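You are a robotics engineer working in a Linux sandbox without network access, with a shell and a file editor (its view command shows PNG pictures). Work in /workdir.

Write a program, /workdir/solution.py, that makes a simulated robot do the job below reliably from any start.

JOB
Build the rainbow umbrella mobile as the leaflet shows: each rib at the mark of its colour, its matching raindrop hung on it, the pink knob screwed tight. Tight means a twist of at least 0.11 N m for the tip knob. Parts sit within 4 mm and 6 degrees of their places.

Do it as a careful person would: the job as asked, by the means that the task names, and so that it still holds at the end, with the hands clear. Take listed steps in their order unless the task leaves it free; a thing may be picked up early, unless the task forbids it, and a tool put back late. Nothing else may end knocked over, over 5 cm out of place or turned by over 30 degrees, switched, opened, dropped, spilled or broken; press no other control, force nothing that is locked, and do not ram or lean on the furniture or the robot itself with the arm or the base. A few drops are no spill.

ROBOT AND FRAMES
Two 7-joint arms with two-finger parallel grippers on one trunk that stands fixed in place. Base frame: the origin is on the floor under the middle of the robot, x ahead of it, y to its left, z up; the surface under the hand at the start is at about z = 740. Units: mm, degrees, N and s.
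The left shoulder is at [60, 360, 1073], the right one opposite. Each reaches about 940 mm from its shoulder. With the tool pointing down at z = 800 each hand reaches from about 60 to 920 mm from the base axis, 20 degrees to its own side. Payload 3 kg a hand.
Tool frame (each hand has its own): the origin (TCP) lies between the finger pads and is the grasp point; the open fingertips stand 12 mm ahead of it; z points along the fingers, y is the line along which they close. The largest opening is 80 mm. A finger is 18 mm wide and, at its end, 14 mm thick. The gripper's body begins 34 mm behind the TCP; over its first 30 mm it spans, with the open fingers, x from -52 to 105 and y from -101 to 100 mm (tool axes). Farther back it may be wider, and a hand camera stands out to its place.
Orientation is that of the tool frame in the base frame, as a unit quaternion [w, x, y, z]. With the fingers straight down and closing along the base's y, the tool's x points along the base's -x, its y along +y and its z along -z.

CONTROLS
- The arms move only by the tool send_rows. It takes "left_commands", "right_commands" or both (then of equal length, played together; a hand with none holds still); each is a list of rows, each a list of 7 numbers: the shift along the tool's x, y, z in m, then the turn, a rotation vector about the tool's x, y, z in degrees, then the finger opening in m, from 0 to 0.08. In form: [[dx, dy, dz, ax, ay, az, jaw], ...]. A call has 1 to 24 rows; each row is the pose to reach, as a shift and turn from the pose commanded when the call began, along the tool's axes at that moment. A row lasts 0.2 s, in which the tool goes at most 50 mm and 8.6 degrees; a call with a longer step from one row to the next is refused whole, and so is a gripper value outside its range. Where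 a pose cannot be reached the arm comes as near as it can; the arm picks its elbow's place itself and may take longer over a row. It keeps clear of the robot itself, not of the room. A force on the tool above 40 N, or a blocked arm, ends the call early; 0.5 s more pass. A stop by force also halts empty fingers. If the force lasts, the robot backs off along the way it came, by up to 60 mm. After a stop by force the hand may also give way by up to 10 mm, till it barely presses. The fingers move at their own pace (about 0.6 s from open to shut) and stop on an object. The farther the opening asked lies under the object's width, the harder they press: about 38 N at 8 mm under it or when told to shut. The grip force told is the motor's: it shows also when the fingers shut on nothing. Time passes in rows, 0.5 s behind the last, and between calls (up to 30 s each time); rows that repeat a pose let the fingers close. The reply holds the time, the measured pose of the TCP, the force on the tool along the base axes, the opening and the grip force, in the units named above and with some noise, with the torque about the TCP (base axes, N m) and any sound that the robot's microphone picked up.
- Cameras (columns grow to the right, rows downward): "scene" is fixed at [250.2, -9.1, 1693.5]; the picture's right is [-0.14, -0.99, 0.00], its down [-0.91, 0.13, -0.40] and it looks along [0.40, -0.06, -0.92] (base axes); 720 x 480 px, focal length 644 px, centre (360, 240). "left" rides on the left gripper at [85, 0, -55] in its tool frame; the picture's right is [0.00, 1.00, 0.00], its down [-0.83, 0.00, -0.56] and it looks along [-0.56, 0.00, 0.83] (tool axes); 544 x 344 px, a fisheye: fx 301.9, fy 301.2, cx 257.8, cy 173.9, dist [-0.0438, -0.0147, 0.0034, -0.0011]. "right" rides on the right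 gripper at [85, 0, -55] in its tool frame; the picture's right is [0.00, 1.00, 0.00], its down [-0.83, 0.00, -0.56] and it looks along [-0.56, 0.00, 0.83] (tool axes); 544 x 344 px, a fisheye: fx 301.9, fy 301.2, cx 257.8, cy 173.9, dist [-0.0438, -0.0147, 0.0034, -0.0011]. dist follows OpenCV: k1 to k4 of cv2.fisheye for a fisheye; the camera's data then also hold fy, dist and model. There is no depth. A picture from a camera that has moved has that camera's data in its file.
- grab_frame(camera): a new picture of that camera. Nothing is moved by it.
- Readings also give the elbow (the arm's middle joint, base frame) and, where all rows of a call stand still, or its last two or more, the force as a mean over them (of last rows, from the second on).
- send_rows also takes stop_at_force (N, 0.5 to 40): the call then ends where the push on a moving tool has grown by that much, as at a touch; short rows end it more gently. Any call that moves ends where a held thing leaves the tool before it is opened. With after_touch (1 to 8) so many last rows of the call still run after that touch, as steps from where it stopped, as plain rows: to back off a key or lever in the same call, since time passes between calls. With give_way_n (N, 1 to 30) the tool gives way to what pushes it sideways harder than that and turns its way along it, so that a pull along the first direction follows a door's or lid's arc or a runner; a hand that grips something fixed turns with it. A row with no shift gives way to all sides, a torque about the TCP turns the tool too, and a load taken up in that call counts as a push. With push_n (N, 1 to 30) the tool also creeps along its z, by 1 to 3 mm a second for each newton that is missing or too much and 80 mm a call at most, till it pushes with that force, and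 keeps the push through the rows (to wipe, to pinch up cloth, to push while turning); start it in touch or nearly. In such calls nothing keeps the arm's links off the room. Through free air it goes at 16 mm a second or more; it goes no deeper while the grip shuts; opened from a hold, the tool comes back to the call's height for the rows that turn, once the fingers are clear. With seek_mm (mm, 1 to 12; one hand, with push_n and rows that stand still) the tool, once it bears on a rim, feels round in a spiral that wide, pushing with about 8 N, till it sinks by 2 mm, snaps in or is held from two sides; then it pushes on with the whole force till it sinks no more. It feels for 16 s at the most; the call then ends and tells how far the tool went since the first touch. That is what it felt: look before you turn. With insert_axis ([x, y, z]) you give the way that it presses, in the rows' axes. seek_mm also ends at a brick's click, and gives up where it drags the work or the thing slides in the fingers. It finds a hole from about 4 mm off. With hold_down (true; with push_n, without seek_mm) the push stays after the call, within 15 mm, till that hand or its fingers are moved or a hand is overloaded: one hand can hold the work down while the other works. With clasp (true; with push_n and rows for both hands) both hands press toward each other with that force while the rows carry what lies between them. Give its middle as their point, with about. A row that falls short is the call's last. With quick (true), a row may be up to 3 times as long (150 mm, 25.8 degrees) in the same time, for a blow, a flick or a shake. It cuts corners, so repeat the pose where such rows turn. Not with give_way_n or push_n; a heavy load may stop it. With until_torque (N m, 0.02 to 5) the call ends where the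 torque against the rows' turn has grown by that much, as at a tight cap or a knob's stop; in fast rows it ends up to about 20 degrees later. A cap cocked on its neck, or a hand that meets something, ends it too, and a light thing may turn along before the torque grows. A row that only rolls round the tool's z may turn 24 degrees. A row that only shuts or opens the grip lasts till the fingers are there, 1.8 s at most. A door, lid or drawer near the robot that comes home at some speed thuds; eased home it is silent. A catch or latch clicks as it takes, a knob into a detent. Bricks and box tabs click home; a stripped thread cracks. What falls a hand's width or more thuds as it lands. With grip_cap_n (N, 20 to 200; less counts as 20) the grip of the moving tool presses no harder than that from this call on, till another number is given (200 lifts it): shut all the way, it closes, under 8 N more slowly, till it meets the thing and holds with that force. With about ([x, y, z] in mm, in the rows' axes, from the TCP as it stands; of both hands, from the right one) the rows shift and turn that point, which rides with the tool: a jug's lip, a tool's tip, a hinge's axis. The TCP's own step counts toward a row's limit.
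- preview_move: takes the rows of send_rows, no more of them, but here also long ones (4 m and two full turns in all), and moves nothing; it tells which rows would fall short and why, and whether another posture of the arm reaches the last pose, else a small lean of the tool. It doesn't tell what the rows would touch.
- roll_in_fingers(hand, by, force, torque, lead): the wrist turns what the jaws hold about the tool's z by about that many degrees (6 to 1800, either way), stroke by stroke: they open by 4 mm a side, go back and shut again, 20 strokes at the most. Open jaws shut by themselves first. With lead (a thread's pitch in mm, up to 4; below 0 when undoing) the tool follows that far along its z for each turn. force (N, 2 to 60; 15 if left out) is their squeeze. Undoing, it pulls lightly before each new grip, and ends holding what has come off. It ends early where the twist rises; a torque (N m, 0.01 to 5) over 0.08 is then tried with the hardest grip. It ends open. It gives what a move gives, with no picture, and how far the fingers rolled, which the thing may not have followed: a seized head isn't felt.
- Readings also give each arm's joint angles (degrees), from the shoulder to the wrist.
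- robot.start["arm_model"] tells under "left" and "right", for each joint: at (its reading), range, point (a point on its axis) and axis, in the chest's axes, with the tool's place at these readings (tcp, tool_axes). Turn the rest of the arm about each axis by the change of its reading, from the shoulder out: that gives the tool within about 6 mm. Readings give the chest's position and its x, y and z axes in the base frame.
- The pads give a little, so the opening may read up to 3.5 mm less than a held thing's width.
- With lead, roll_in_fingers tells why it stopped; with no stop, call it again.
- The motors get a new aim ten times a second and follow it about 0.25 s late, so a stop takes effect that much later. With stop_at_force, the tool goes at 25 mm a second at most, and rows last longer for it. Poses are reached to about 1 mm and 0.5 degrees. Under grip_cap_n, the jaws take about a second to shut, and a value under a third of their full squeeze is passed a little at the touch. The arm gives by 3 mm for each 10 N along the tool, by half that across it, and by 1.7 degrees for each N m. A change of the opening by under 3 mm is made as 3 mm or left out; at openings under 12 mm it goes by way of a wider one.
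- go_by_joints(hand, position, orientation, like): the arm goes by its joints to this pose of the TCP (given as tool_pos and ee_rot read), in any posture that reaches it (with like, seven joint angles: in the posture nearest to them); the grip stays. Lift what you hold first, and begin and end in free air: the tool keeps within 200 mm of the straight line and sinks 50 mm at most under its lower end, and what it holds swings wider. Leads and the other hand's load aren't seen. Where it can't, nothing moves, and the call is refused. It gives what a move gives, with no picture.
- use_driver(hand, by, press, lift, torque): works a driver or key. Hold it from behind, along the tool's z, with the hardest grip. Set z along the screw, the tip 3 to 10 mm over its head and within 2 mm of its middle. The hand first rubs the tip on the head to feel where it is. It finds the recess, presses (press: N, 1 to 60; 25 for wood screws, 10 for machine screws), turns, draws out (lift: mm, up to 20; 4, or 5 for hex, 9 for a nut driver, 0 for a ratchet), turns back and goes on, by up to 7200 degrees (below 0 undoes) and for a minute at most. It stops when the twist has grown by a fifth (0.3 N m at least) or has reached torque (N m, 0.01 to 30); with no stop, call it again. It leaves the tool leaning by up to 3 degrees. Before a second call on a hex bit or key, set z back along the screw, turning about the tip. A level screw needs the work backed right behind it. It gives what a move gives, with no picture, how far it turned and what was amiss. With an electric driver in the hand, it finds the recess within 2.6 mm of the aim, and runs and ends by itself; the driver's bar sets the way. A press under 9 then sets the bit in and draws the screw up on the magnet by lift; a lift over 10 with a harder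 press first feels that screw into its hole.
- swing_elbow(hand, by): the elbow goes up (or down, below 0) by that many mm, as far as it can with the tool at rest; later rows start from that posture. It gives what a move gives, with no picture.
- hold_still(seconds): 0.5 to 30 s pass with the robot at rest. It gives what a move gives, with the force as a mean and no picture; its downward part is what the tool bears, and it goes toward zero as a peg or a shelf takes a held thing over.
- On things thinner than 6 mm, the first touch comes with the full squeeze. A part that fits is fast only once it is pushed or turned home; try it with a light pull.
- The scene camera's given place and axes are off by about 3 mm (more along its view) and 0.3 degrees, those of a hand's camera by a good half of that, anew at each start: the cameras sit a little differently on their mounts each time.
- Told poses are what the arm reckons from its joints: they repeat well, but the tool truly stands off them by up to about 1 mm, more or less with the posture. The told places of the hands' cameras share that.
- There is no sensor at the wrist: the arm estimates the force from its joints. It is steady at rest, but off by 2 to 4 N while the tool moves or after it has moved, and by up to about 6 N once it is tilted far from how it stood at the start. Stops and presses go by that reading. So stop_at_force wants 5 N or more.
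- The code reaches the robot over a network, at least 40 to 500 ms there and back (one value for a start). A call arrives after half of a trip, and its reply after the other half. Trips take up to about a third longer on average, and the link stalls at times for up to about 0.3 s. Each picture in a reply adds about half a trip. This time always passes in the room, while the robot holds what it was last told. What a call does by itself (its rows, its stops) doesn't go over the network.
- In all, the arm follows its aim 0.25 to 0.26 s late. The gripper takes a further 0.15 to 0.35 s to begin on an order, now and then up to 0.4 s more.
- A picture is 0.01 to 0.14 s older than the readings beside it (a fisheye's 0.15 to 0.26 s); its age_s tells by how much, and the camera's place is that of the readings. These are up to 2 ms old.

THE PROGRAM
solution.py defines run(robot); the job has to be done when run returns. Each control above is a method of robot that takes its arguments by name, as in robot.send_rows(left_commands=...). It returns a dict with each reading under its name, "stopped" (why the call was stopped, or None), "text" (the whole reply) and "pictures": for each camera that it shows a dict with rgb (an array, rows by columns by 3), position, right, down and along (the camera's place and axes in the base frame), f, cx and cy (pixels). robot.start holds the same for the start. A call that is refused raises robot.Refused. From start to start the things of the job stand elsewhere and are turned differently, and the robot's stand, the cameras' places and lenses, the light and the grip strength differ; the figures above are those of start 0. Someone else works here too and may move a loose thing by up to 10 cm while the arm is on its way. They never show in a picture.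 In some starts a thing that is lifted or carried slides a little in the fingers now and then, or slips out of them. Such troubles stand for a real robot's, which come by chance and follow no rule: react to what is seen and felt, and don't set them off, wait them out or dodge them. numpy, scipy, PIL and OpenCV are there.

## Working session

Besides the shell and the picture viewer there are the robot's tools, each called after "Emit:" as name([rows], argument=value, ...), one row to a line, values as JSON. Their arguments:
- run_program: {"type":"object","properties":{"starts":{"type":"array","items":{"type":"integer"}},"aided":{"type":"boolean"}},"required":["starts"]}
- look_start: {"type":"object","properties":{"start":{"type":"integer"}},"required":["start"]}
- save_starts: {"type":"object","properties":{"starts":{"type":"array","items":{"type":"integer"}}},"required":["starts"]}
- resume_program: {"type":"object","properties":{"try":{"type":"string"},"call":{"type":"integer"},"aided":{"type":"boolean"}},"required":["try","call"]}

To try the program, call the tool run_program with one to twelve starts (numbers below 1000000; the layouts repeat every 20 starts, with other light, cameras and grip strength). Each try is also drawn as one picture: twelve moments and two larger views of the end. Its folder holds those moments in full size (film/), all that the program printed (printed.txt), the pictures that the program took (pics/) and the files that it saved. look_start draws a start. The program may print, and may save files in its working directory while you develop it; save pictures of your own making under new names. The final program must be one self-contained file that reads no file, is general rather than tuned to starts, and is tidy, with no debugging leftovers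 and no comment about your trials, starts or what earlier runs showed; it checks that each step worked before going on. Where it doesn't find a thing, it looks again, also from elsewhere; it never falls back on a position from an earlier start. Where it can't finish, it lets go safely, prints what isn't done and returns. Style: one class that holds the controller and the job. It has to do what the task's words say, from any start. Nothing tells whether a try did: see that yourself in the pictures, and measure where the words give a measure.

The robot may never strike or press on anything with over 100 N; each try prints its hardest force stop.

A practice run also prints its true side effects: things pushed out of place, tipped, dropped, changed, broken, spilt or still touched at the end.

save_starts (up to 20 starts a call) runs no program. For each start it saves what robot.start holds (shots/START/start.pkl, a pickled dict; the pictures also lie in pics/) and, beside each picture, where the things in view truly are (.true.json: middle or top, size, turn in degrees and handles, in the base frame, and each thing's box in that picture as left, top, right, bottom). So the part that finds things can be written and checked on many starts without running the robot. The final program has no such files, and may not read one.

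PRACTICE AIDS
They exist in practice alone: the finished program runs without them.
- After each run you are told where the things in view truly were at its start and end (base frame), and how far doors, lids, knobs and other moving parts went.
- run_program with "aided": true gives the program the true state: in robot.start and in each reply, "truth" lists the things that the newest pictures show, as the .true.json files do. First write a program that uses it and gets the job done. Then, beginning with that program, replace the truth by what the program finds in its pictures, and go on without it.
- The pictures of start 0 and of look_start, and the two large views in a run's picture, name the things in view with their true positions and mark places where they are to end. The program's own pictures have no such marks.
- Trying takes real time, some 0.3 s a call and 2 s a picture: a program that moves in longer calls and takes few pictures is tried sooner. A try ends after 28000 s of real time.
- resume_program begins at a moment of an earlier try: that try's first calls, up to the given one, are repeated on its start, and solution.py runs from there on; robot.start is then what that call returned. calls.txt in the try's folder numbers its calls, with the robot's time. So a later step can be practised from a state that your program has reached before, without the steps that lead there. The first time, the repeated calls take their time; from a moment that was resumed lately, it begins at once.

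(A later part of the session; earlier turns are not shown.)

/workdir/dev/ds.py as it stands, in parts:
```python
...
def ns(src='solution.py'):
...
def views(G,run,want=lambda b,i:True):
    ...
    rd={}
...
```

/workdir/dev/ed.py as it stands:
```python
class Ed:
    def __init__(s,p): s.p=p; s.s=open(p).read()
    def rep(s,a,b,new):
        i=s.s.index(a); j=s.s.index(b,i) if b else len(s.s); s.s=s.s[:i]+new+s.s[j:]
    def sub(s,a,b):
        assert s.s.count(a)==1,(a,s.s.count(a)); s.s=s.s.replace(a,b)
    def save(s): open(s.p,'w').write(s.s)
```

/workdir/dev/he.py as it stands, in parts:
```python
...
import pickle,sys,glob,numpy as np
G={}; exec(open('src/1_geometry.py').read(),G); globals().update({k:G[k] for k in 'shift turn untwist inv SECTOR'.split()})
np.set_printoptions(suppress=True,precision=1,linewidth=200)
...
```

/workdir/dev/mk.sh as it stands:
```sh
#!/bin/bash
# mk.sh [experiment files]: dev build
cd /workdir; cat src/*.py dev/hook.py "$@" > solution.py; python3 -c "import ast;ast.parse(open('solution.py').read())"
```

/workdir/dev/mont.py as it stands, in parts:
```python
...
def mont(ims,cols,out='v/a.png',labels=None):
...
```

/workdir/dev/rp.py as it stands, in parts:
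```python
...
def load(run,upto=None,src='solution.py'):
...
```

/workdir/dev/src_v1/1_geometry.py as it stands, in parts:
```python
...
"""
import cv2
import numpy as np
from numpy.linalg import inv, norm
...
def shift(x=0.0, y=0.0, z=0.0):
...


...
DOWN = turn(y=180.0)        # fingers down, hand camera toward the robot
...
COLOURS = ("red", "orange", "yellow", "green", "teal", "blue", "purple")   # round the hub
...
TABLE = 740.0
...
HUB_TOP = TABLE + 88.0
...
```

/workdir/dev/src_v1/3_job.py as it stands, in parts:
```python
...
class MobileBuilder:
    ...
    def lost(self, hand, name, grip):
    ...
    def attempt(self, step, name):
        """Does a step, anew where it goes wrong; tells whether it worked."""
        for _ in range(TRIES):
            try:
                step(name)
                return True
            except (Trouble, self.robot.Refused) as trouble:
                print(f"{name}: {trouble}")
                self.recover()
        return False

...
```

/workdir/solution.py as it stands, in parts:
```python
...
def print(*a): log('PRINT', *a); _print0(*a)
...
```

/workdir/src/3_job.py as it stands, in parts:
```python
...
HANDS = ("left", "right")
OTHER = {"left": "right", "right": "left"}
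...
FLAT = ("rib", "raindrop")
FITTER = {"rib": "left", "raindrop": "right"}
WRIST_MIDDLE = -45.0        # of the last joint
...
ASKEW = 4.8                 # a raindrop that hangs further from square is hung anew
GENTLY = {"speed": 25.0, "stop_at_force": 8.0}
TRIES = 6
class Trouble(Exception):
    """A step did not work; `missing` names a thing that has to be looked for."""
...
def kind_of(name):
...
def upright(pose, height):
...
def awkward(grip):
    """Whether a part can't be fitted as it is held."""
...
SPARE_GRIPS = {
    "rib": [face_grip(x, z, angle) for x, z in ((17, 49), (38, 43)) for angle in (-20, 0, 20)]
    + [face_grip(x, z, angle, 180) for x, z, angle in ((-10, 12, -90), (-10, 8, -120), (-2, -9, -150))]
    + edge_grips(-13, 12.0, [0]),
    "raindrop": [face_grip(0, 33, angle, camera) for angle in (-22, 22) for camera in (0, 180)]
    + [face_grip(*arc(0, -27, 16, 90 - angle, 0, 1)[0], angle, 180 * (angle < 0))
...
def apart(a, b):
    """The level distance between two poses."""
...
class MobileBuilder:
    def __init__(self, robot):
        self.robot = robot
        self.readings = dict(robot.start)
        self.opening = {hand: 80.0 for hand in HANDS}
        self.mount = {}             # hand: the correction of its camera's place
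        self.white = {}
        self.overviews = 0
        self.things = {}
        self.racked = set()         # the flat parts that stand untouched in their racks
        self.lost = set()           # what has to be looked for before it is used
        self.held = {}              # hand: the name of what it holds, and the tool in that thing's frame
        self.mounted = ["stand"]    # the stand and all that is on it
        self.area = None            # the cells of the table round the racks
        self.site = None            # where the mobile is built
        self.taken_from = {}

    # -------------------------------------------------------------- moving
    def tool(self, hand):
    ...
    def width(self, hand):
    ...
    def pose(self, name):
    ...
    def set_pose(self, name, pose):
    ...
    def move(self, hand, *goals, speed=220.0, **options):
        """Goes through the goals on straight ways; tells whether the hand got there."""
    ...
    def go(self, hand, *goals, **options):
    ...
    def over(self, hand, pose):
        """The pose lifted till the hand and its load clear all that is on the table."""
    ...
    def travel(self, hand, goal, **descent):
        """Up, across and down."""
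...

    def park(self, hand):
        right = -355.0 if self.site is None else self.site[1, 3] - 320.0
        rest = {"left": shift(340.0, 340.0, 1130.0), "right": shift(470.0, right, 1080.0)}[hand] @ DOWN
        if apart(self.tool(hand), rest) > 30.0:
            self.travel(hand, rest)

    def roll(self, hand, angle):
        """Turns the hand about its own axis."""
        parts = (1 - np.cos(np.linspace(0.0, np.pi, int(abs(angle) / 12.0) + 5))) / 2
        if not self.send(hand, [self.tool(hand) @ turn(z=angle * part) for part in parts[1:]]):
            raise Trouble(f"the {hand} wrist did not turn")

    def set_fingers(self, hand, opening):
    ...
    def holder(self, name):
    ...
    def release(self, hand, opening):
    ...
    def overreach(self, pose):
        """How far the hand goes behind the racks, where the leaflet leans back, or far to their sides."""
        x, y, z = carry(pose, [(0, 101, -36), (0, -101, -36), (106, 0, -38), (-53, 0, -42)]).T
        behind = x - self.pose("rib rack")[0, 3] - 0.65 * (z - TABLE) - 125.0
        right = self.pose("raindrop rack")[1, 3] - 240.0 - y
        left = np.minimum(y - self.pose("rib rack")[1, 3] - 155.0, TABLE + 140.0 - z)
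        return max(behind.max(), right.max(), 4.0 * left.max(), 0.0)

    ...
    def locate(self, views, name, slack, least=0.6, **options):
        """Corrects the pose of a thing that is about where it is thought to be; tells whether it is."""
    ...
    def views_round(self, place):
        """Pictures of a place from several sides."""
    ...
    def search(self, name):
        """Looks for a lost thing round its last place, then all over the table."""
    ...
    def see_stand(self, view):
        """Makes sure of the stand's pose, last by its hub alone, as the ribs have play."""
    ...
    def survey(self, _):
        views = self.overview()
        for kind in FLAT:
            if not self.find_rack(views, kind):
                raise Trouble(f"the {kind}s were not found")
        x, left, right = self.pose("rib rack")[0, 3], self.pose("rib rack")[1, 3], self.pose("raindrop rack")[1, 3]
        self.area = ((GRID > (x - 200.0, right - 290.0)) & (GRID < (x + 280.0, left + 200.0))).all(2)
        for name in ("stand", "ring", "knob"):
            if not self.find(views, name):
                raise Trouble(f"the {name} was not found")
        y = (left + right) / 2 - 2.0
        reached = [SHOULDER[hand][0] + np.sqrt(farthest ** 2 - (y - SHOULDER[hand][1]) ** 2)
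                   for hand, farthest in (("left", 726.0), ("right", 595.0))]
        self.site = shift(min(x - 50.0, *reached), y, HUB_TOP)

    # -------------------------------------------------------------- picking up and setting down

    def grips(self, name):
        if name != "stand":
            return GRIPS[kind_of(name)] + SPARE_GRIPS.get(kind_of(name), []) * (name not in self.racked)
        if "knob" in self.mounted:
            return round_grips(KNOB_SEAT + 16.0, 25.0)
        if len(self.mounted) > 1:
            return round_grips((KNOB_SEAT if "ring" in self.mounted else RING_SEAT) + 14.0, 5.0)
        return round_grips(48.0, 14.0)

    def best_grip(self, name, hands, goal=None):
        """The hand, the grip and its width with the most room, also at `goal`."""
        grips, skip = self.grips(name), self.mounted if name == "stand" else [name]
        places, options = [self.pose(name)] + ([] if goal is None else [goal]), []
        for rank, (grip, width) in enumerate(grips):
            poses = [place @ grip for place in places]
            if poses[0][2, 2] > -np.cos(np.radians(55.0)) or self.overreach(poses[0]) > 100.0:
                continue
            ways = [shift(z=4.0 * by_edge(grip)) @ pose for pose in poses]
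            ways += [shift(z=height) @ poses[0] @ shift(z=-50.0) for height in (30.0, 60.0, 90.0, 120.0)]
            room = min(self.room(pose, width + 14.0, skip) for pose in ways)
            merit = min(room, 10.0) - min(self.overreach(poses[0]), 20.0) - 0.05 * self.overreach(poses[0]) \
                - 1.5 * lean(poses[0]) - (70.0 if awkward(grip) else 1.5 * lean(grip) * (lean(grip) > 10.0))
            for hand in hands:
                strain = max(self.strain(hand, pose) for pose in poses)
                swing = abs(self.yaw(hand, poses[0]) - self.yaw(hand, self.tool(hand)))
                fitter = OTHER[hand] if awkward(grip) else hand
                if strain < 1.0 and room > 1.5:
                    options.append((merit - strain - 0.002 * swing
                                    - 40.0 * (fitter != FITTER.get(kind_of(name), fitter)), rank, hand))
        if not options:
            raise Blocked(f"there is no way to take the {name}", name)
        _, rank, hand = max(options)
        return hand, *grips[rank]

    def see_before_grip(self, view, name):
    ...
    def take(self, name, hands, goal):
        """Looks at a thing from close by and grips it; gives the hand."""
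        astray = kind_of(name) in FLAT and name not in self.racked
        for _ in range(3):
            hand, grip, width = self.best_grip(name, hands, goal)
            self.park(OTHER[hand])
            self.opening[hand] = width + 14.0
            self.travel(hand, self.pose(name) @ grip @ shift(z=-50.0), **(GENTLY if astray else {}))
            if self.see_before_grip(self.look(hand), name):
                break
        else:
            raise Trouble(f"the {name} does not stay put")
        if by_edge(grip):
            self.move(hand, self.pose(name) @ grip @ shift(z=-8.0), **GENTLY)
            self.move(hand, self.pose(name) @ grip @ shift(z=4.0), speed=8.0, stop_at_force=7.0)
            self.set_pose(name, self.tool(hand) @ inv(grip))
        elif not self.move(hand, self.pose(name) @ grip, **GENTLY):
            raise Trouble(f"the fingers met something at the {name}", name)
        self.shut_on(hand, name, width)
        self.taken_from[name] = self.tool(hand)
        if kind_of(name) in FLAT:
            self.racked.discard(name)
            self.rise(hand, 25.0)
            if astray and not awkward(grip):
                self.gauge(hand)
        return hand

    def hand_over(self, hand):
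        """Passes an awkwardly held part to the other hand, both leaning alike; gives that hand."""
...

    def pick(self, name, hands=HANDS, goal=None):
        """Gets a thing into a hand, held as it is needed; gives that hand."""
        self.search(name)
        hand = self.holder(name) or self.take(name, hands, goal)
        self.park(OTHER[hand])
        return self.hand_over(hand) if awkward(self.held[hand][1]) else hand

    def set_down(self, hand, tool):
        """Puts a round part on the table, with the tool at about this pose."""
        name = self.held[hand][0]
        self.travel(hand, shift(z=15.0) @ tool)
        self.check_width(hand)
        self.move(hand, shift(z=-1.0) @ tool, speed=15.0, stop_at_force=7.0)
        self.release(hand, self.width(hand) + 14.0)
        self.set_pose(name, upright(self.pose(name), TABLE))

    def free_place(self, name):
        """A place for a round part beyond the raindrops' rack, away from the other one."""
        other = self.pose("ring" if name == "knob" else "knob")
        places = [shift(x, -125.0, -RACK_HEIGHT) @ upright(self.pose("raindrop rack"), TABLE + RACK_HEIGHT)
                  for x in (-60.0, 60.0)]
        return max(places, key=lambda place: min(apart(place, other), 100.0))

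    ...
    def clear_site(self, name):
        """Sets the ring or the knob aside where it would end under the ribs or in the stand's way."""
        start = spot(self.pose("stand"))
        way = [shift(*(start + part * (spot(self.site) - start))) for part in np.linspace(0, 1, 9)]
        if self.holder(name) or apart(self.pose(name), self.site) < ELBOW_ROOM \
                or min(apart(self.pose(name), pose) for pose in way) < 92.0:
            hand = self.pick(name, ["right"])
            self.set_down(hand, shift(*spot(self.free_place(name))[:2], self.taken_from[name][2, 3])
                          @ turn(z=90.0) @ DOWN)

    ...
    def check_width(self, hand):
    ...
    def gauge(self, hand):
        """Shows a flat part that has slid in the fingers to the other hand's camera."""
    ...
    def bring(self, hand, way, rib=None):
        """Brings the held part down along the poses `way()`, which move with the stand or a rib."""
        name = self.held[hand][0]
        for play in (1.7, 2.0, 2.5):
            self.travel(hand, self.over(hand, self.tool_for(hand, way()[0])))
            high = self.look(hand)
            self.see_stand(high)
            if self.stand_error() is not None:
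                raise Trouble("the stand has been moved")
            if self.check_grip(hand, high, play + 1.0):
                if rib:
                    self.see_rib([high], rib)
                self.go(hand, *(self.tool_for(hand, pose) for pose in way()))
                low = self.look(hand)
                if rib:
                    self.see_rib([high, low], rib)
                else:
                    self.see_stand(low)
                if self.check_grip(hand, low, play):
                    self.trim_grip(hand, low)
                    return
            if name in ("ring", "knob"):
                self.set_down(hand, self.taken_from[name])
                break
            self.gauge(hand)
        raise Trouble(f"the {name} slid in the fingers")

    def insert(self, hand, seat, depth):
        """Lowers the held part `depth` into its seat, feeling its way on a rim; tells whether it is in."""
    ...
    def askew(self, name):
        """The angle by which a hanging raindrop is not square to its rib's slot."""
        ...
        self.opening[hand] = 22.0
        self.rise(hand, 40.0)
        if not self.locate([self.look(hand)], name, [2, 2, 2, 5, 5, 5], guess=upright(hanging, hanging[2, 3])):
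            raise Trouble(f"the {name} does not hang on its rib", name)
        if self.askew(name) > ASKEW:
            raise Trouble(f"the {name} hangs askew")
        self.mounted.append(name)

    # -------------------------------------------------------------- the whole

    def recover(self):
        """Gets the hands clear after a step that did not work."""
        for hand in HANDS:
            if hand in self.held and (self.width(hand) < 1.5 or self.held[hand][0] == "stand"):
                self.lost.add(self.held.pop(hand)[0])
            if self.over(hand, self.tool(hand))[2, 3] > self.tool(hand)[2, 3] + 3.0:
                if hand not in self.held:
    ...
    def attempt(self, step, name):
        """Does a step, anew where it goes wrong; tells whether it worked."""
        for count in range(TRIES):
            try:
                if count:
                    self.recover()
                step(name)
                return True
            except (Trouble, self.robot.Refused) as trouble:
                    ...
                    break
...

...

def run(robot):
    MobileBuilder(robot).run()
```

```bash
cd /workdir; cat dev/jn.py; python3 dev/jn.py 019_start3 left 326 327; grep -n "picture" runs/019_start0/log.txt | tail -4 | cut -c1-60; grep -n "picture" runs/019_start4/log.txt | tail -4| cut -c1-60; python3 - <<'E'
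import sys,pickle; sys.path.insert(0,'dev')
from mont import *
ims=[]
for r in ('019_start0','019_start4'):
    rec=pickle.load(open(f'runs/{r}/rec.pkl','rb'))
    P=[x[2]['pictures'][x[1]['camera']]['rgb'] for x in rec if x[0]=='grab_frame'][-4:]
    ims+=[cv2.resize(p[::-1,::-1].copy(),None,fx=0.75,fy=0.75,interpolation=cv2.INTER_AREA) for p in P]
mont(ims,4)
E
```

```text
import pickle,numpy as np,sys
np.set_printoptions(suppress=True,precision=0,linewidth=220)
rec=pickle.load(open(f'runs/{sys.argv[1]}/rec.pkl','rb')); h=sys.argv[2]
for i in range(int(sys.argv[3]),min(len(rec),int(sys.argv[4])+1)):
    n,k,r=rec[i]
    if h+'_commands' in k or k.get('hand')==h: print(i,n[:5],np.array(r[h+'_tool_pos']),np.array(r[h+'_elbow']),np.array(r[h+'_joint angles']),np.array(k.get('like',[])),r['clock'],(r['text'].split('\n')[-1][:80] if n=='go_by_joints' else ''))
326 send_ [ 500. -214.  964.] [ 227.  164. 1275.] [ 47.  37.   7.  80.  -4.  63. -92.] [] 849.4 
327 send_ [ 500. -214.  964.] [ 226.  165. 1275.] [ 48.  37.   7.  81.  -4.  62. -92.] [] 850.4 
460:#259 picture left
462:#261 picture left
464:#263 picture left
467:#266 picture left
315:#185 picture left
317:#187 picture left
319:#189 picture left
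322:#192 picture left
```

View /workdir/v/a.png

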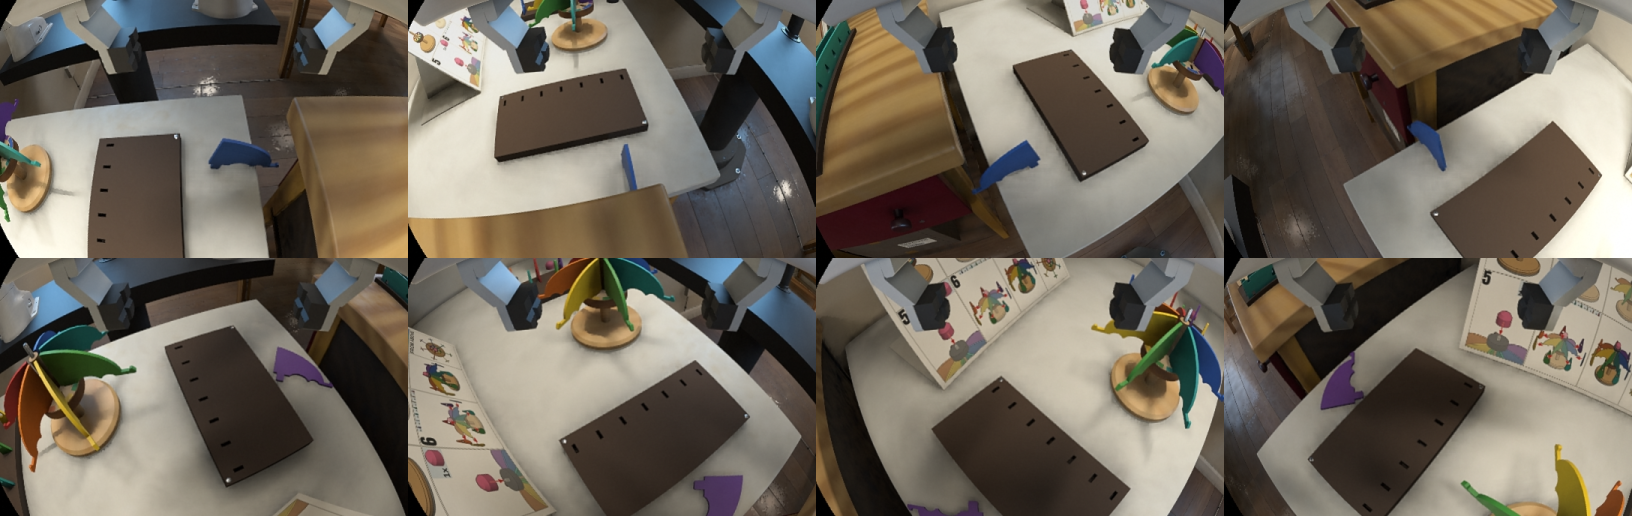

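```bash
cd /workdir; cat > /tmp/cab.py <<'E'
import sys; sys.path.insert(0,'dev')
from ds import *
from mont import *
G=ns(); G['GRID']=np.stack(np.meshgrid(np.arange(350,950,2.),np.arange(100,600,2.),indexing='ij'),-1)
ims=[];lab=[]
for r,ids in (('019_start0',(259,261,263)),('019_start4',(185,189,192))):
    V=[(b,v) for i,b,v,rep in views(G,'runs/'+r,lambda b,i:i in ids)]
    ry=V[0][0].pose('rib rack')[1,3]
    for h in (740,840,868):
        P=[G['plan'](v,h) for b,v in V]
        im=sum(p*s[...,None] for p,s in P)/np.maximum(sum(s for p,s in P),1)[...,None]
        im=np.clip(im,0,255).astype(np.uint8).copy()
        for d in (155,200,250): im[::4,int((ry+d-100)/2)]=(255,0,0)
        ims.append(im[::-1,::-1].copy()); lab.append(f'{r[-1]} {h}')
mont(ims,6,labels=lab)
E
python3 /tmp/cab.py
```

```text
(no output)
```

View /workdir/v/a.png

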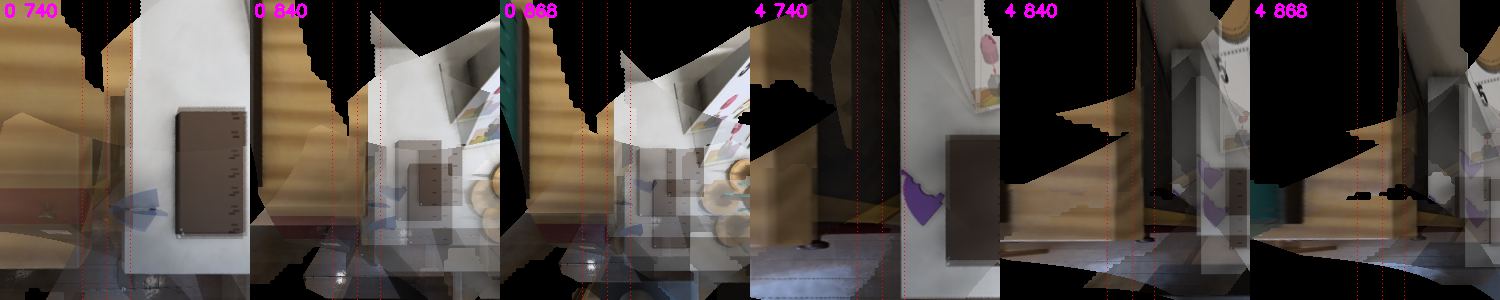

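```bash
cd /workdir; cat > /tmp/e3.py <<'E'
import sys; sys.path.insert(0,'dev')
from ed import Ed
e=Ed('src/1_geometry.py')
e.sub('import cv2\n','from collections import Counter\n\nimport cv2\n'); e.save()
e=Ed('src/3_job.py')
e.sub('''        self.taken_from = {}
''','''        self.vacated = {}           # hand: where its tool last took a part
        self.tried = Counter()      # the grips tried on parts that have gone astray
''')
e.rep('''    def park(self, hand):''','''    def roll(''','''    def rest(self, hand):
        right = -355.0 if self.site is None else self.site[1, 3] - 320.0
        return {"left": shift(340.0, 340.0, 1130.0), "right": shift(470.0, right, 1080.0)}[hand] @ DOWN

    def park(self, hand):
        if apart(self.tool(hand), self.rest(hand)) > 30.0:
            self.travel(hand, self.rest(hand))

''')
e.sub('''y - self.pose("rib rack")[1, 3] - 155.0, TABLE + 140.0 - z)
        return max(behind.max(), right.max(), 4.0 * left.max(), 0.0)''','''y - self.pose("rib rack")[1, 3] - 150.0, TABLE + 150.0 - z)
        return max(behind.max(), right.max(), 5.0 * left.max(), 0.0)''')
e.sub('''                if strain < 1.0 and room > 1.5:
                    options.append((merit - strain - 0.002 * swing
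''','''                if strain < 1.0 and room > 1.5 and apart(poses[0], self.rest(OTHER[hand])) > 220.0:
                    options.append((merit - strain - 0.002 * swing - 25.0 * self.tried[name, hand, rank]
''')
e.sub('''        _, rank, hand = max(options)
''','''        _, rank, hand = max(options)
        self.tried[name, hand, rank] += self.astray(name)
''')
e.sub('''    def grips(self, name):''','''    def astray(self, name):
        return kind_of(name) in FLAT and name not in self.racked

    def grips(self, name):''')
e.sub("SPARE_GRIPS.get(kind_of(name), []) * (name not in self.racked)","(SPARE_GRIPS[kind_of(name)] if self.astray(name) else [])")
e.sub("astray = kind_of(name) in FLAT and name not in self.racked","astray = self.astray(name)")
e.sub('''        self.taken_from[name] = self.tool(hand)
''','''        if name != "stand":
            self.vacated[hand] = self.tool(hand)
''')
e.rep('''    def pick(self, name''','''    def free_place(''','''    def pick(self, name, hands=HANDS, goal=None):
        """Gets a thing into a hand, held as it is needed; gives that hand."""
        self.search(name)
        hand = self.holder(name)
        if hand is None:
            hand = self.take(name, hands, goal)
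        elif kind_of(name) in FLAT and not awkward(self.held[hand][1]):
            self.gauge(hand)
        self.park(OTHER[hand])
        return self.hand_over(hand) if awkward(self.held[hand][1]) else hand

    def set_down(self, hand, tool):
        """Lowers the held part till it stands, with the tool at about this pose, and lets go."""
        name = self.held[hand][0]
        self.travel(hand, self.over(hand, tool))
        self.check_width(hand)
        self.move(hand, shift(z=-1.0) @ tool, **GENTLY)
        self.release(hand, self.width(hand) + 14.0)
        self.set_pose(name, upright(self.pose(name), TABLE))

''')
e.sub('''self.taken_from[name][2, 3])''','''self.vacated[hand][2, 3])''')
e.sub('''self.set_down(hand, self.taken_from[name])''','''self.set_down(hand, self.vacated[hand])''')
e.sub('''        self.site = shift(min(x - 50.0, *reached), y, HUB_TOP)
''','''        self.site = shift(min(x - 50.0, *reached), y, HUB_TOP)
        self.vacated["right"] = shift(z=12.0) @ self.free_place("ring") @ DOWN
''')
e.rep('''    # -------------------------------------------------------------- the whole''','''def run(robot):''','''    def inspect(self, _):
        """Looks the mobile over from all sides and hangs anew the raindrops that have been disturbed."""
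        views = self.views_round(self.pose("stand"))
        self.see_stand(views[0])
        amiss = [name for name in RAINDROPS
                 if not self.locate(views, name, [2, 2, 2, 5, 5, 5], 0.5) or self.askew(name) > ASKEW + 1.0]
        if amiss:
            self.mounted = [name for name in self.mounted if name not in amiss]
            self.stage(self.hang_raindrop, list(amiss))
            raise Trouble(f"not in place: {', '.join(amiss)}")

    def leave(self, _):
        """Sets down what is still held and takes the hands away."""
        self.recover()
        for hand in sorted(HANDS, key=lambda hand: hand in self.held):
            if hand in self.held:
                self.set_down(hand, self.vacated[hand])
            self.park(hand)

    # -------------------------------------------------------------- the whole

    def recover(self):
        """Gets the hands clear after a step that did not work."""
        for hand in HANDS:
            if hand in self.held and (self.width(hand) < 1.5 or self.held[hand][0] == "stand"):
                self.lost.add(self.held.pop(hand)[0])
            if self.over(hand, self.tool(hand))[2, 3] > self.tool(hand)[2, 3] + 3.0:
                if hand not in self.held:
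                    self.set_fingers(hand, min(self.width(hand) + 8.0, 80.0))
                self.move(hand, self.tool(hand) @ shift(z=-30.0), speed=40.0)
                self.move(hand, self.over(hand, self.tool(hand)), speed=60.0)

    def attempt(self, step, name):
        """Does a step, anew where it goes wrong; tells whether it worked."""
        for count in range(TRIES):
            try:
                if self.troubled:
                    self.recover()
                self.troubled = False
                step(name)
                return True
            except (Trouble, self.robot.Refused) as trouble:
                print(f"{name}: {trouble}")
                self.troubled = True
                self.lost.update({getattr(trouble, "missing", None)} - {None})
                if isinstance(trouble, Blocked):
                    break
        return False

    def stage(self, step, names):
        """Does a step for each name, putting off those that can't be done yet; strikes out those done."""
        while names:
            for name in names:
                if self.attempt(step, name):
                    names.remove(name)
                    break
                if self.held:
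                    return False
            else:
                return False
        return True

    def run(self):
        stages = [(self.survey, ["table"]), (self.clear_site, ["knob", "ring"]), (self.mount_rib, list(RIBS)),
                  (self.put_ring, ["ring"]), (self.start_knob, ["knob"]), (self.tighten_knob, ["knob"]),
                  (self.hang_raindrop, list(RAINDROPS)), (self.inspect, ["mobile"])]
        all(self.stage(step, names) for step, names in stages)
        self.attempt(self.leave, "hands")
        for step, names in stages:
            if names:
                print(f"not done: {step.__name__.replace('_', ' ')} ({', '.join(names)})")


''')
e.sub("        self.recover()\n        for hand in sorted","        for hand in sorted")
e.sub("for count in range(TRIES)","for _ in range(TRIES)")
e.sub('''        self.overviews = 0
''','''        self.overviews = 0
        self.troubled = False
''')
e.sub('''FITTER = {''','''RIBS = [colour + " rib" for colour in COLOURS]
RAINDROPS = [colour + " raindrop" for colour in COLOURS]
FITTER = {''')
e.save()
E
python3 /tmp/e3.py && dev/mk.sh && python3 -m pyflakes solution.py 2>&1 | head; grep -n "taken_from" solution.py
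```

```text
python3.13: No module named pyflakes
```

Emit:
run_program(starts=[400,401,402,403,404,407,409,412])

```text
start 400: the program ran to its end; ended at 1090 s after 469 calls; force stops 0; side effects: none; picture: runs/020_start400/film.png
truly, at the start (base frame, mm): mobile stand middle [576.0, -27.0, 824.0], turned 145.0 degrees; umbrella rib middle [495.0, 183.0, 779.0], turned 90.0 degrees; raindrop pendant middle [600.0, -287.0, 784.0], turned -90.0 degrees; umbrella rib middle [600.0, 183.0, 779.0], turned 90.0 degrees; raindrop pendant middle [664.0, -287.0, 784.0], turned -90.0 degrees; umbrella rib middle [705.0, 183.0, 779.0], turned 90.0 degrees; raindrop pendant middle [504.0, -223.0, 784.0], turned -90.0 degrees; umbrella rib middle [565.0, 183.0, 779.0], turned 90.0 degrees; raindrop pendant middle [568.0, -223.0, 784.0], turned -90.0 degrees; umbrella rib middle [670.0, 183.0, 779.0], turned 90.0 degrees; raindrop pendant middle [632.0, -223.0, 784.0], turned -90.0 degrees; umbrella rib middle [530.0, 183.0, 779.0], turned 90.0 degrees; raindrop pendant middle [696.0, -223.0, 784.0], turned -90.0 degrees; umbrella rib middle [635.0, 183.0, 779.0], turned 90.0 degrees; raindrop pendant middle [536.0, -287.0, 784.0], turned -90.0 degrees; crown ring middle [430.0, -223.0, 746.0], turned -35.0 degrees
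truly, at the end (base frame, mm): mobile stand middle [556.0, -44.0, 824.0], turned -167.0 degrees; umbrella rib middle [595.0, -92.0, 850.0], turned -51.0 degrees; raindrop pendant middle [621.0, -124.0, 821.0], turned -141.0 degrees; umbrella rib middle [619.0, -43.0, 850.0], turned 1.0 degrees; raindrop pendant middle [659.0, -42.0, 821.0], turned -88.0 degrees; umbrella rib middle [595.0, 5.0, 850.0], turned 52.0 degrees; raindrop pendant middle [620.0, 37.0, 821.0], turned -38.0 degrees; umbrella rib middle [542.0, 17.0, 849.0], turned 103.0 degrees; raindrop pendant middle [534.0, 55.0, 821.0], turned -167.0 degrees; umbrella rib middle [501.0, -16.0, 850.0], turned 153.0 degrees; raindrop pendant middle [465.0, 3.0, 821.0], turned -113.0 degrees; umbrella rib middle [500.0, -71.0, 849.0], turned -154.0 degrees; raindrop pendant middle [464.0, -88.0, 821.0], turned -64.0 degrees; umbrella rib middle [543.0, -104.0, 850.0], turned -102.0 degrees; raindrop pendant middle [530.0, -165.0, 781.0], turned -11.0 degrees; crown ring middle [557.0, -43.0, 892.0], turned 116.0 degrees
green raindrop: the right hand did not get where it should
purple raindrop: the right hand did not get where it should
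purple raindrop: there is no way to take the purple raindrop
not done: hang raindrop (purple raindrop)
not done: inspect (mobile)

start 401: the program ran to its end; ended at 1019 s after 427 calls; force stops 0; side effects: none; picture: runs/020_start401/film.png
truly, at the start (base frame, mm): mobile stand middle [661.0, -86.0, 824.0], turned 44.0 degrees; umbrella rib middle [495.0, 183.0, 779.0], turned 90.0 degrees; raindrop pendant middle [600.0, -287.0, 784.0], turned -90.0 degrees; umbrella rib middle [600.0, 183.0, 779.0], turned 90.0 degrees; raindrop pendant middle [664.0, -287.0, 784.0], turned -90.0 degrees; umbrella rib middle [705.0, 183.0, 779.0], turned 90.0 degrees; raindrop pendant middle [504.0, -223.0, 784.0], turned -90.0 degrees; umbrella rib middle [565.0, 183.0, 779.0], turned 90.0 degrees; raindrop pendant middle [568.0, -223.0, 784.0], turned -90.0 degrees; umbrella rib middle [670.0, 183.0, 779.0], turned 90.0 degrees; raindrop pendant middle [632.0, -223.0, 784.0], turned -90.0 degrees; umbrella rib middle [530.0, 183.0, 779.0], turned 90.0 degrees; raindrop pendant middle [696.0, -223.0, 784.0], turned -90.0 degrees; umbrella rib middle [635.0, 183.0, 779.0], turned 90.0 degrees; raindrop pendant middle [536.0, -287.0, 784.0], turned -90.0 degrees; crown ring middle [567.0, 61.0, 746.0], turned 117.0 degrees
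truly, at the end (base frame, mm): mobile stand middle [559.0, -44.0, 824.0], turned -60.0 degrees; umbrella rib middle [593.0, 7.0, 850.0], turned 56.0 degrees; raindrop pendant middle [617.0, 42.0, 821.0], turned -33.0 degrees; umbrella rib middle [540.0, 15.0, 850.0], turned 107.0 degrees; raindrop pendant middle [528.0, 56.0, 821.0], turned -162.0 degrees; umbrella rib middle [501.0, -22.0, 850.0], turned 159.0 degrees; raindrop pendant middle [462.0, -6.0, 821.0], turned -112.0 degrees; umbrella rib middle [505.0, -75.0, 850.0], turned -150.0 degrees; raindrop pendant middle [468.0, -96.0, 821.0], turned -60.0 degrees; umbrella rib middle [549.0, -105.0, 849.0], turned -99.0 degrees; raindrop pendant middle [543.0, -147.0, 821.0], turned -8.0 degrees; umbrella rib middle [601.0, -89.0, 850.0], turned -47.0 degrees; raindrop pendant middle [629.0, -120.0, 821.0], turned -135.0 degrees; umbrella rib middle [620.0, -39.0, 850.0], turned 5.0 degrees; raindrop pendant middle [662.0, -36.0, 821.0], turned -84.0 degrees; crown ring middle [559.0, -44.0, 892.0], turned 59.0 degrees

start 402: the program ran to its end; ended at 444 s after 229 calls; force stops 0; side effects: none; picture: runs/020_start402/film.png
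truly, at the start (base frame, mm): mobile stand middle [694.0, -203.0, 824.0], turned -7.0 degrees; umbrella rib middle [545.0, 83.0, 779.0], turned 90.0 degrees; raindrop pendant middle [650.0, -387.0, 784.0], turned -90.0 degrees; umbrella rib middle [650.0, 83.0, 779.0], turned 90.0 degrees; raindrop pendant middle [714.0, -387.0, 784.0], turned -90.0 degrees; umbrella rib middle [755.0, 83.0, 779.0], turned 90.0 degrees; raindrop pendant middle [554.0, -323.0, 784.0], turned -90.0 degrees; umbrella rib middle [615.0, 83.0, 779.0], turned 90.0 degrees; raindrop pendant middle [618.0, -323.0, 784.0], turned -90.0 degrees; umbrella rib middle [720.0, 83.0, 779.0], turned 90.0 degrees; raindrop pendant middle [682.0, -323.0, 784.0], turned -90.0 degrees; umbrella rib middle [580.0, 83.0, 779.0], turned 90.0 degrees; raindrop pendant middle [746.0, -323.0, 784.0], turned -90.0 degrees; umbrella rib middle [685.0, 83.0, 779.0], turned 90.0 degrees; raindrop pendant middle [586.0, -387.0, 784.0], turned -90.0 degrees; crown ring middle [623.0, -30.0, 746.0], turned -62.0 degrees
truly, at the end (base frame, mm): mobile stand middle [592.0, -135.0, 824.0], turned 17.0 degrees; umbrella rib middle [550.0, -89.0, 849.0], turned 133.0 degrees; raindrop pendant middle [650.0, -387.0, 784.0], turned -90.0 degrees; umbrella rib middle [530.0, -140.0, 849.0], turned -176.0 degrees; raindrop pendant middle [714.0, -387.0, 784.0], turned -90.0 degrees; umbrella rib middle [557.0, -187.0, 849.0], turned -124.0 degrees; raindrop pendant middle [554.0, -323.0, 784.0], turned -90.0 degrees; umbrella rib middle [610.0, -195.0, 849.0], turned -73.0 degrees; raindrop pendant middle [618.0, -323.0, 784.0], turned -90.0 degrees; umbrella rib middle [650.0, -158.0, 849.0], turned -21.0 degrees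; raindrop pendant middle [682.0, -323.0, 784.0], turned -90.0 degrees; umbrella rib middle [574.0, -34.0, 792.0], turned 76.0 degrees; raindrop pendant middle [746.0, -323.0, 784.0], turned -90.0 degrees; umbrella rib middle [601.0, -74.0, 849.0], turned 81.0 degrees; raindrop pendant middle [586.0, -387.0, 784.0], turned -90.0 degrees; crown ring middle [710.0, -478.0, 746.0], turned -61.0 degrees
blue rib: the left hand did not get where it should
blue rib: there is no way to take the blue rib
purple rib: the left hand did not get where it should
blue rib: there is no way to take the blue rib
not done: mount rib (blue rib)
not done: put ring (ring)
not done: start knob (knob)
not done: tighten knob (knob)
not done: hang raindrop (red raindrop, orange raindrop, yellow raindrop, green raindrop, teal raindrop, blue raindrop, purple raindrop)
not done: inspect (mobile)

start 403: the program ran to its end; ended at 976 s after 463 calls; force stops 0; side effects: none; picture: runs/020_start403/film.png
truly, at the start (base frame, mm): mobile stand middle [729.0, -33.0, 824.0], turned 63.0 degrees; umbrella rib middle [545.0, 183.0, 779.0], turned 90.0 degrees; raindrop pendant middle [650.0, -287.0, 784.0], turned -90.0 degrees; umbrella rib middle [650.0, 183.0, 779.0], turned 90.0 degrees; raindrop pendant middle [714.0, -287.0, 784.0], turned -90.0 degrees; umbrella rib middle [755.0, 183.0, 779.0], turned 90.0 degrees; raindrop pendant middle [554.0, -223.0, 784.0], turned -90.0 degrees; umbrella rib middle [615.0, 183.0, 779.0], turned 90.0 degrees; raindrop pendant middle [618.0, -223.0, 784.0], turned -90.0 degrees; umbrella rib middle [720.0, 183.0, 779.0], turned 90.0 degrees; raindrop pendant middle [682.0, -223.0, 784.0], turned -90.0 degrees; umbrella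 rib middle [580.0, 183.0, 779.0], turned 90.0 degrees; raindrop pendant middle [746.0, -223.0, 784.0], turned -90.0 degrees; umbrella rib middle [685.0, 183.0, 779.0], turned 90.0 degrees; raindrop pendant middle [586.0, -287.0, 784.0], turned -90.0 degrees; crown ring middle [520.0, 54.0, 746.0], turned -22.0 degrees
truly, at the end (base frame, mm): mobile stand middle [562.0, -45.0, 824.0], turned -21.0 degrees; umbrella rib middle [557.0, 17.0, 850.0], turned 95.0 degrees; raindrop pendant middle [553.0, 58.0, 821.0], turned -175.0 degrees; umbrella rib middle [511.0, -10.0, 850.0], turned 146.0 degrees; raindrop pendant middle [476.0, 13.0, 821.0], turned -125.0 degrees; umbrella rib middle [503.0, -63.0, 850.0], turned -163.0 degrees; raindrop pendant middle [463.0, -76.0, 821.0], turned -73.0 degrees; umbrella rib middle [540.0, -103.0, 850.0], turned -111.0 degrees; raindrop pendant middle [526.0, -141.0, 821.0], turned -23.0 degrees; umbrella rib middle [594.0, -98.0, 850.0], turned -59.0 degrees; raindrop pendant middle [616.0, -134.0, 821.0], turned -149.0 degrees; umbrella rib middle [624.0, -54.0, 850.0], turned -9.0 degrees; raindrop pendant middle [665.0, -60.0, 821.0], turned -99.0 degrees; umbrella rib middle [608.0, -2.0, 849.0], turned 43.0 degrees; raindrop pendant middle [638.0, 26.0, 821.0], turned -48.0 degrees; crown ring middle [562.0, -46.0, 892.0], turned 25.0 degrees
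ring: the ring slid in the fingers
ring: the ring slid in the fingers

start 404: the program ran to its end; ended at 1163 s after 448 calls; force stops 0; side effects: none; picture: runs/020_start404/film.png
truly, at the start (base frame, mm): mobile stand middle [531.0, -134.0, 824.0], turned -175.0 degrees; umbrella rib middle [445.0, 133.0, 779.0], turned 90.0 degrees; raindrop pendant middle [550.0, -337.0, 784.0], turned -90.0 degrees; umbrella rib middle [550.0, 133.0, 779.0], turned 90.0 degrees; raindrop pendant middle [614.0, -337.0, 784.0], turned -90.0 degrees; umbrella rib middle [655.0, 133.0, 779.0], turned 90.0 degrees; raindrop pendant middle [454.0, -273.0, 784.0], turned -90.0 degrees; umbrella rib middle [515.0, 133.0, 779.0], turned 90.0 degrees; raindrop pendant middle [518.0, -273.0, 784.0], turned -90.0 degrees; umbrella rib middle [620.0, 133.0, 779.0], turned 90.0 degrees; raindrop pendant middle [582.0, -273.0, 784.0], turned -90.0 degrees; umbrella rib middle [480.0, 133.0, 779.0], turned 90.0 degrees; raindrop pendant middle [646.0, -273.0, 784.0], turned -90.0 degrees; umbrella rib middle [585.0, 133.0, 779.0], turned 90.0 degrees; raindrop pendant middle [486.0, -337.0, 784.0], turned -90.0 degrees; crown ring middle [412.0, 1.0, 746.0], turned -65.0 degrees
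truly, at the end (base frame, mm): mobile stand middle [495.0, -101.0, 824.0], turned 86.0 degrees; umbrella rib middle [438.0, -126.0, 850.0], turned -156.0 degrees; raindrop pendant middle [400.0, -143.0, 821.0], turned -68.0 degrees; umbrella rib middle [477.0, -161.0, 850.0], turned -107.0 degrees; raindrop pendant middle [465.0, -201.0, 821.0], turned -16.0 degrees; umbrella rib middle [531.0, -152.0, 850.0], turned -55.0 degrees; raindrop pendant middle [554.0, -186.0, 821.0], turned -144.0 degrees; umbrella rib middle [557.0, -106.0, 850.0], turned -4.0 degrees; raindrop pendant middle [598.0, -109.0, 821.0], turned -94.0 degrees; umbrella rib middle [537.0, -56.0, 850.0], turned 47.0 degrees; raindrop pendant middle [566.0, -25.0, 821.0], turned -45.0 degrees; umbrella rib middle [486.0, -40.0, 850.0], turned 98.0 degrees; raindrop pendant middle [480.0, 1.0, 821.0], turned -170.0 degrees; umbrella rib middle [441.0, -71.0, 850.0], turned 150.0 degrees; raindrop pendant middle [405.0, -50.0, 821.0], turned -117.0 degrees; crown ring middle [495.0, -102.0, 892.0], turned -115.0 degrees
blue rib: the left hand did not get where it should

start 407: the program ran to its end; ended at 710 s after 302 calls; force stops 0; side effects: none; picture: runs/020_start407/film.png
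truly, at the start (base frame, mm): mobile stand middle [665.0, -96.0, 824.0], turned 156.0 degrees; umbrella rib middle [595.0, 133.0, 779.0], turned 90.0 degrees; raindrop pendant middle [700.0, -337.0, 784.0], turned -90.0 degrees; umbrella rib middle [700.0, 133.0, 779.0], turned 90.0 degrees; raindrop pendant middle [764.0, -337.0, 784.0], turned -90.0 degrees; umbrella rib middle [805.0, 133.0, 779.0], turned 90.0 degrees; raindrop pendant middle [604.0, -273.0, 784.0], turned -90.0 degrees; umbrella rib middle [665.0, 133.0, 779.0], turned 90.0 degrees; raindrop pendant middle [668.0, -273.0, 784.0], turned -90.0 degrees; umbrella rib middle [770.0, 133.0, 779.0], turned 90.0 degrees; raindrop pendant middle [732.0, -273.0, 784.0], turned -90.0 degrees; umbrella rib middle [630.0, 133.0, 779.0], turned 90.0 degrees; raindrop pendant middle [796.0, -273.0, 784.0], turned -90.0 degrees; umbrella rib middle [735.0, 133.0, 779.0], turned 90.0 degrees; raindrop pendant middle [636.0, -337.0, 784.0], turned -90.0 degrees; crown ring middle [538.0, -11.0, 746.0], turned 65.0 degrees
truly, at the end (base frame, mm): mobile stand middle [598.0, -91.0, 824.0], turned 175.0 degrees; umbrella rib middle [620.0, -149.0, 849.0], turned -69.0 degrees; raindrop pendant middle [700.0, -337.0, 784.0], turned -90.0 degrees; umbrella rib middle [657.0, -109.0, 849.0], turned -18.0 degrees; raindrop pendant middle [764.0, -337.0, 784.0], turned -90.0 degrees; umbrella rib middle [649.0, -56.0, 849.0], turned 34.0 degrees; raindrop pendant middle [604.0, -273.0, 784.0], turned -90.0 degrees; umbrella rib middle [603.0, -28.0, 849.0], turned 85.0 degrees; raindrop pendant middle [668.0, -273.0, 784.0], turned -90.0 degrees; umbrella rib middle [552.0, -48.0, 849.0], turned 137.0 degrees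; raindrop pendant middle [732.0, -273.0, 784.0], turned -90.0 degrees; umbrella rib middle [536.0, -99.0, 849.0], turned -172.0 degrees; raindrop pendant middle [796.0, -273.0, 784.0], turned -90.0 degrees; umbrella rib middle [566.0, -144.0, 849.0], turned -121.0 degrees; raindrop pendant middle [636.0, -337.0, 784.0], turned -90.0 degrees; crown ring middle [598.0, -90.0, 893.0], turned 83.0 degrees
ring: the ring does not lie on the ribs
ring: the ring is not to be seen
ring: the ring was not found
ring: the ring was not found
ring: there is no way to take the ring
not done: put ring (ring)
not done: start knob (knob)
not done: tighten knob (knob)
not done: hang raindrop (red raindrop, orange raindrop, yellow raindrop, green raindrop, teal raindrop, blue raindrop, purple raindrop)
not done: inspect (mobile)

start 409: the program ran to its end; ended at 1019 s after 451 calls; force stops 0; side effects: none; picture: runs/020_start409/film.png
truly, at the start (base frame, mm): mobile stand middle [647.0, -72.0, 824.0], turned 136.0 degrees; umbrella rib middle [545.0, 183.0, 779.0], turned 90.0 degrees; raindrop pendant middle [650.0, -287.0, 784.0], turned -90.0 degrees; umbrella rib middle [650.0, 183.0, 779.0], turned 90.0 degrees; raindrop pendant middle [714.0, -287.0, 784.0], turned -90.0 degrees; umbrella rib middle [755.0, 183.0, 779.0], turned 90.0 degrees; raindrop pendant middle [554.0, -223.0, 784.0], turned -90.0 degrees; umbrella rib middle [615.0, 183.0, 779.0], turned 90.0 degrees; raindrop pendant middle [618.0, -223.0, 784.0], turned -90.0 degrees; umbrella rib middle [720.0, 183.0, 779.0], turned 90.0 degrees; raindrop pendant middle [682.0, -223.0, 784.0], turned -90.0 degrees; umbrella rib middle [580.0, 183.0, 779.0], turned 90.0 degrees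; raindrop pendant middle [746.0, -223.0, 784.0], turned -90.0 degrees; umbrella rib middle [685.0, 183.0, 779.0], turned 90.0 degrees; raindrop pendant middle [586.0, -287.0, 784.0], turned -90.0 degrees; crown ring middle [797.0, 49.0, 746.0], turned -55.0 degrees
truly, at the end (base frame, mm): mobile stand middle [556.0, -48.0, 824.0], turned 119.0 degrees; umbrella rib middle [521.0, -99.0, 850.0], turned -124.0 degrees; raindrop pendant middle [498.0, -134.0, 821.0], turned -32.0 degrees; umbrella rib middle [574.0, -108.0, 850.0], turned -73.0 degrees; raindrop pendant middle [586.0, -147.0, 821.0], turned -164.0 degrees; umbrella rib middle [613.0, -72.0, 850.0], turned -22.0 degrees; raindrop pendant middle [650.0, -87.0, 821.0], turned -115.0 degrees; umbrella rib middle [610.0, -18.0, 849.0], turned 30.0 degrees; raindrop pendant middle [646.0, 3.0, 821.0], turned -60.0 degrees; umbrella rib middle [565.0, 13.0, 850.0], turned 83.0 degrees; raindrop pendant middle [570.0, 54.0, 821.0], turned -7.0 degrees; umbrella rib middle [514.0, -2.0, 850.0], turned 132.0 degrees; raindrop pendant middle [486.0, 29.0, 821.0], turned -141.0 degrees; umbrella rib middle [494.0, -52.0, 849.0], turned -176.0 degrees; raindrop pendant middle [452.0, -55.0, 821.0], turned -86.0 degrees; crown ring middle [556.0, -48.0, 892.0], turned -154.0 degrees
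teal rib: the left hand did not get where it should
red raindrop: the red raindrop hangs askew

start 412: the program ran to its end; ended at 962 s after 409 calls; force stops 0; side effects: none; picture: runs/020_start412/film.png
truly, at the start (base frame, mm): mobile stand middle [712.0, -132.0, 824.0], turned 129.0 degrees; umbrella rib middle [545.0, 133.0, 779.0], turned 90.0 degrees; raindrop pendant middle [650.0, -337.0, 784.0], turned -90.0 degrees; umbrella rib middle [650.0, 133.0, 779.0], turned 90.0 degrees; raindrop pendant middle [714.0, -337.0, 784.0], turned -90.0 degrees; umbrella rib middle [755.0, 133.0, 779.0], turned 90.0 degrees; raindrop pendant middle [554.0, -273.0, 784.0], turned -90.0 degrees; umbrella rib middle [615.0, 133.0, 779.0], turned 90.0 degrees; raindrop pendant middle [618.0, -273.0, 784.0], turned -90.0 degrees; umbrella rib middle [720.0, 133.0, 779.0], turned 90.0 degrees; raindrop pendant middle [682.0, -273.0, 784.0], turned -90.0 degrees; umbrella rib middle [580.0, 133.0, 779.0], turned 90.0 degrees; raindrop pendant middle [746.0, -273.0, 784.0], turned -90.0 degrees; umbrella rib middle [685.0, 133.0, 779.0], turned 90.0 degrees; raindrop pendant middle [586.0, -337.0, 784.0], turned -90.0 degrees; crown ring middle [687.0, 16.0, 746.0], turned 177.0 degrees
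truly, at the end (base frame, mm): mobile stand middle [595.0, -80.0, 824.0], turned 21.0 degrees; umbrella rib middle [550.0, -37.0, 850.0], turned 136.0 degrees; raindrop pendant middle [521.0, -10.0, 821.0], turned -134.0 degrees; umbrella rib middle [534.0, -89.0, 850.0], turned -172.0 degrees; raindrop pendant middle [492.0, -94.0, 821.0], turned -83.0 degrees; umbrella rib middle [563.0, -133.0, 850.0], turned -121.0 degrees; raindrop pendant middle [542.0, -169.0, 821.0], turned -29.0 degrees; umbrella rib middle [618.0, -138.0, 849.0], turned -69.0 degrees; raindrop pendant middle [632.0, -177.0, 821.0], turned -160.0 degrees; umbrella rib middle [654.0, -99.0, 850.0], turned -18.0 degrees; raindrop pendant middle [694.0, -112.0, 821.0], turned -108.0 degrees; umbrella rib middle [647.0, -46.0, 850.0], turned 34.0 degrees; raindrop pendant middle [682.0, -23.0, 821.0], turned -57.0 degrees; umbrella rib middle [600.0, -18.0, 849.0], turned 85.0 degrees; raindrop pendant middle [604.0, 23.0, 821.0], turned 173.0 degrees; crown ring middle [595.0, -80.0, 892.0], turned 121.0 degrees
```

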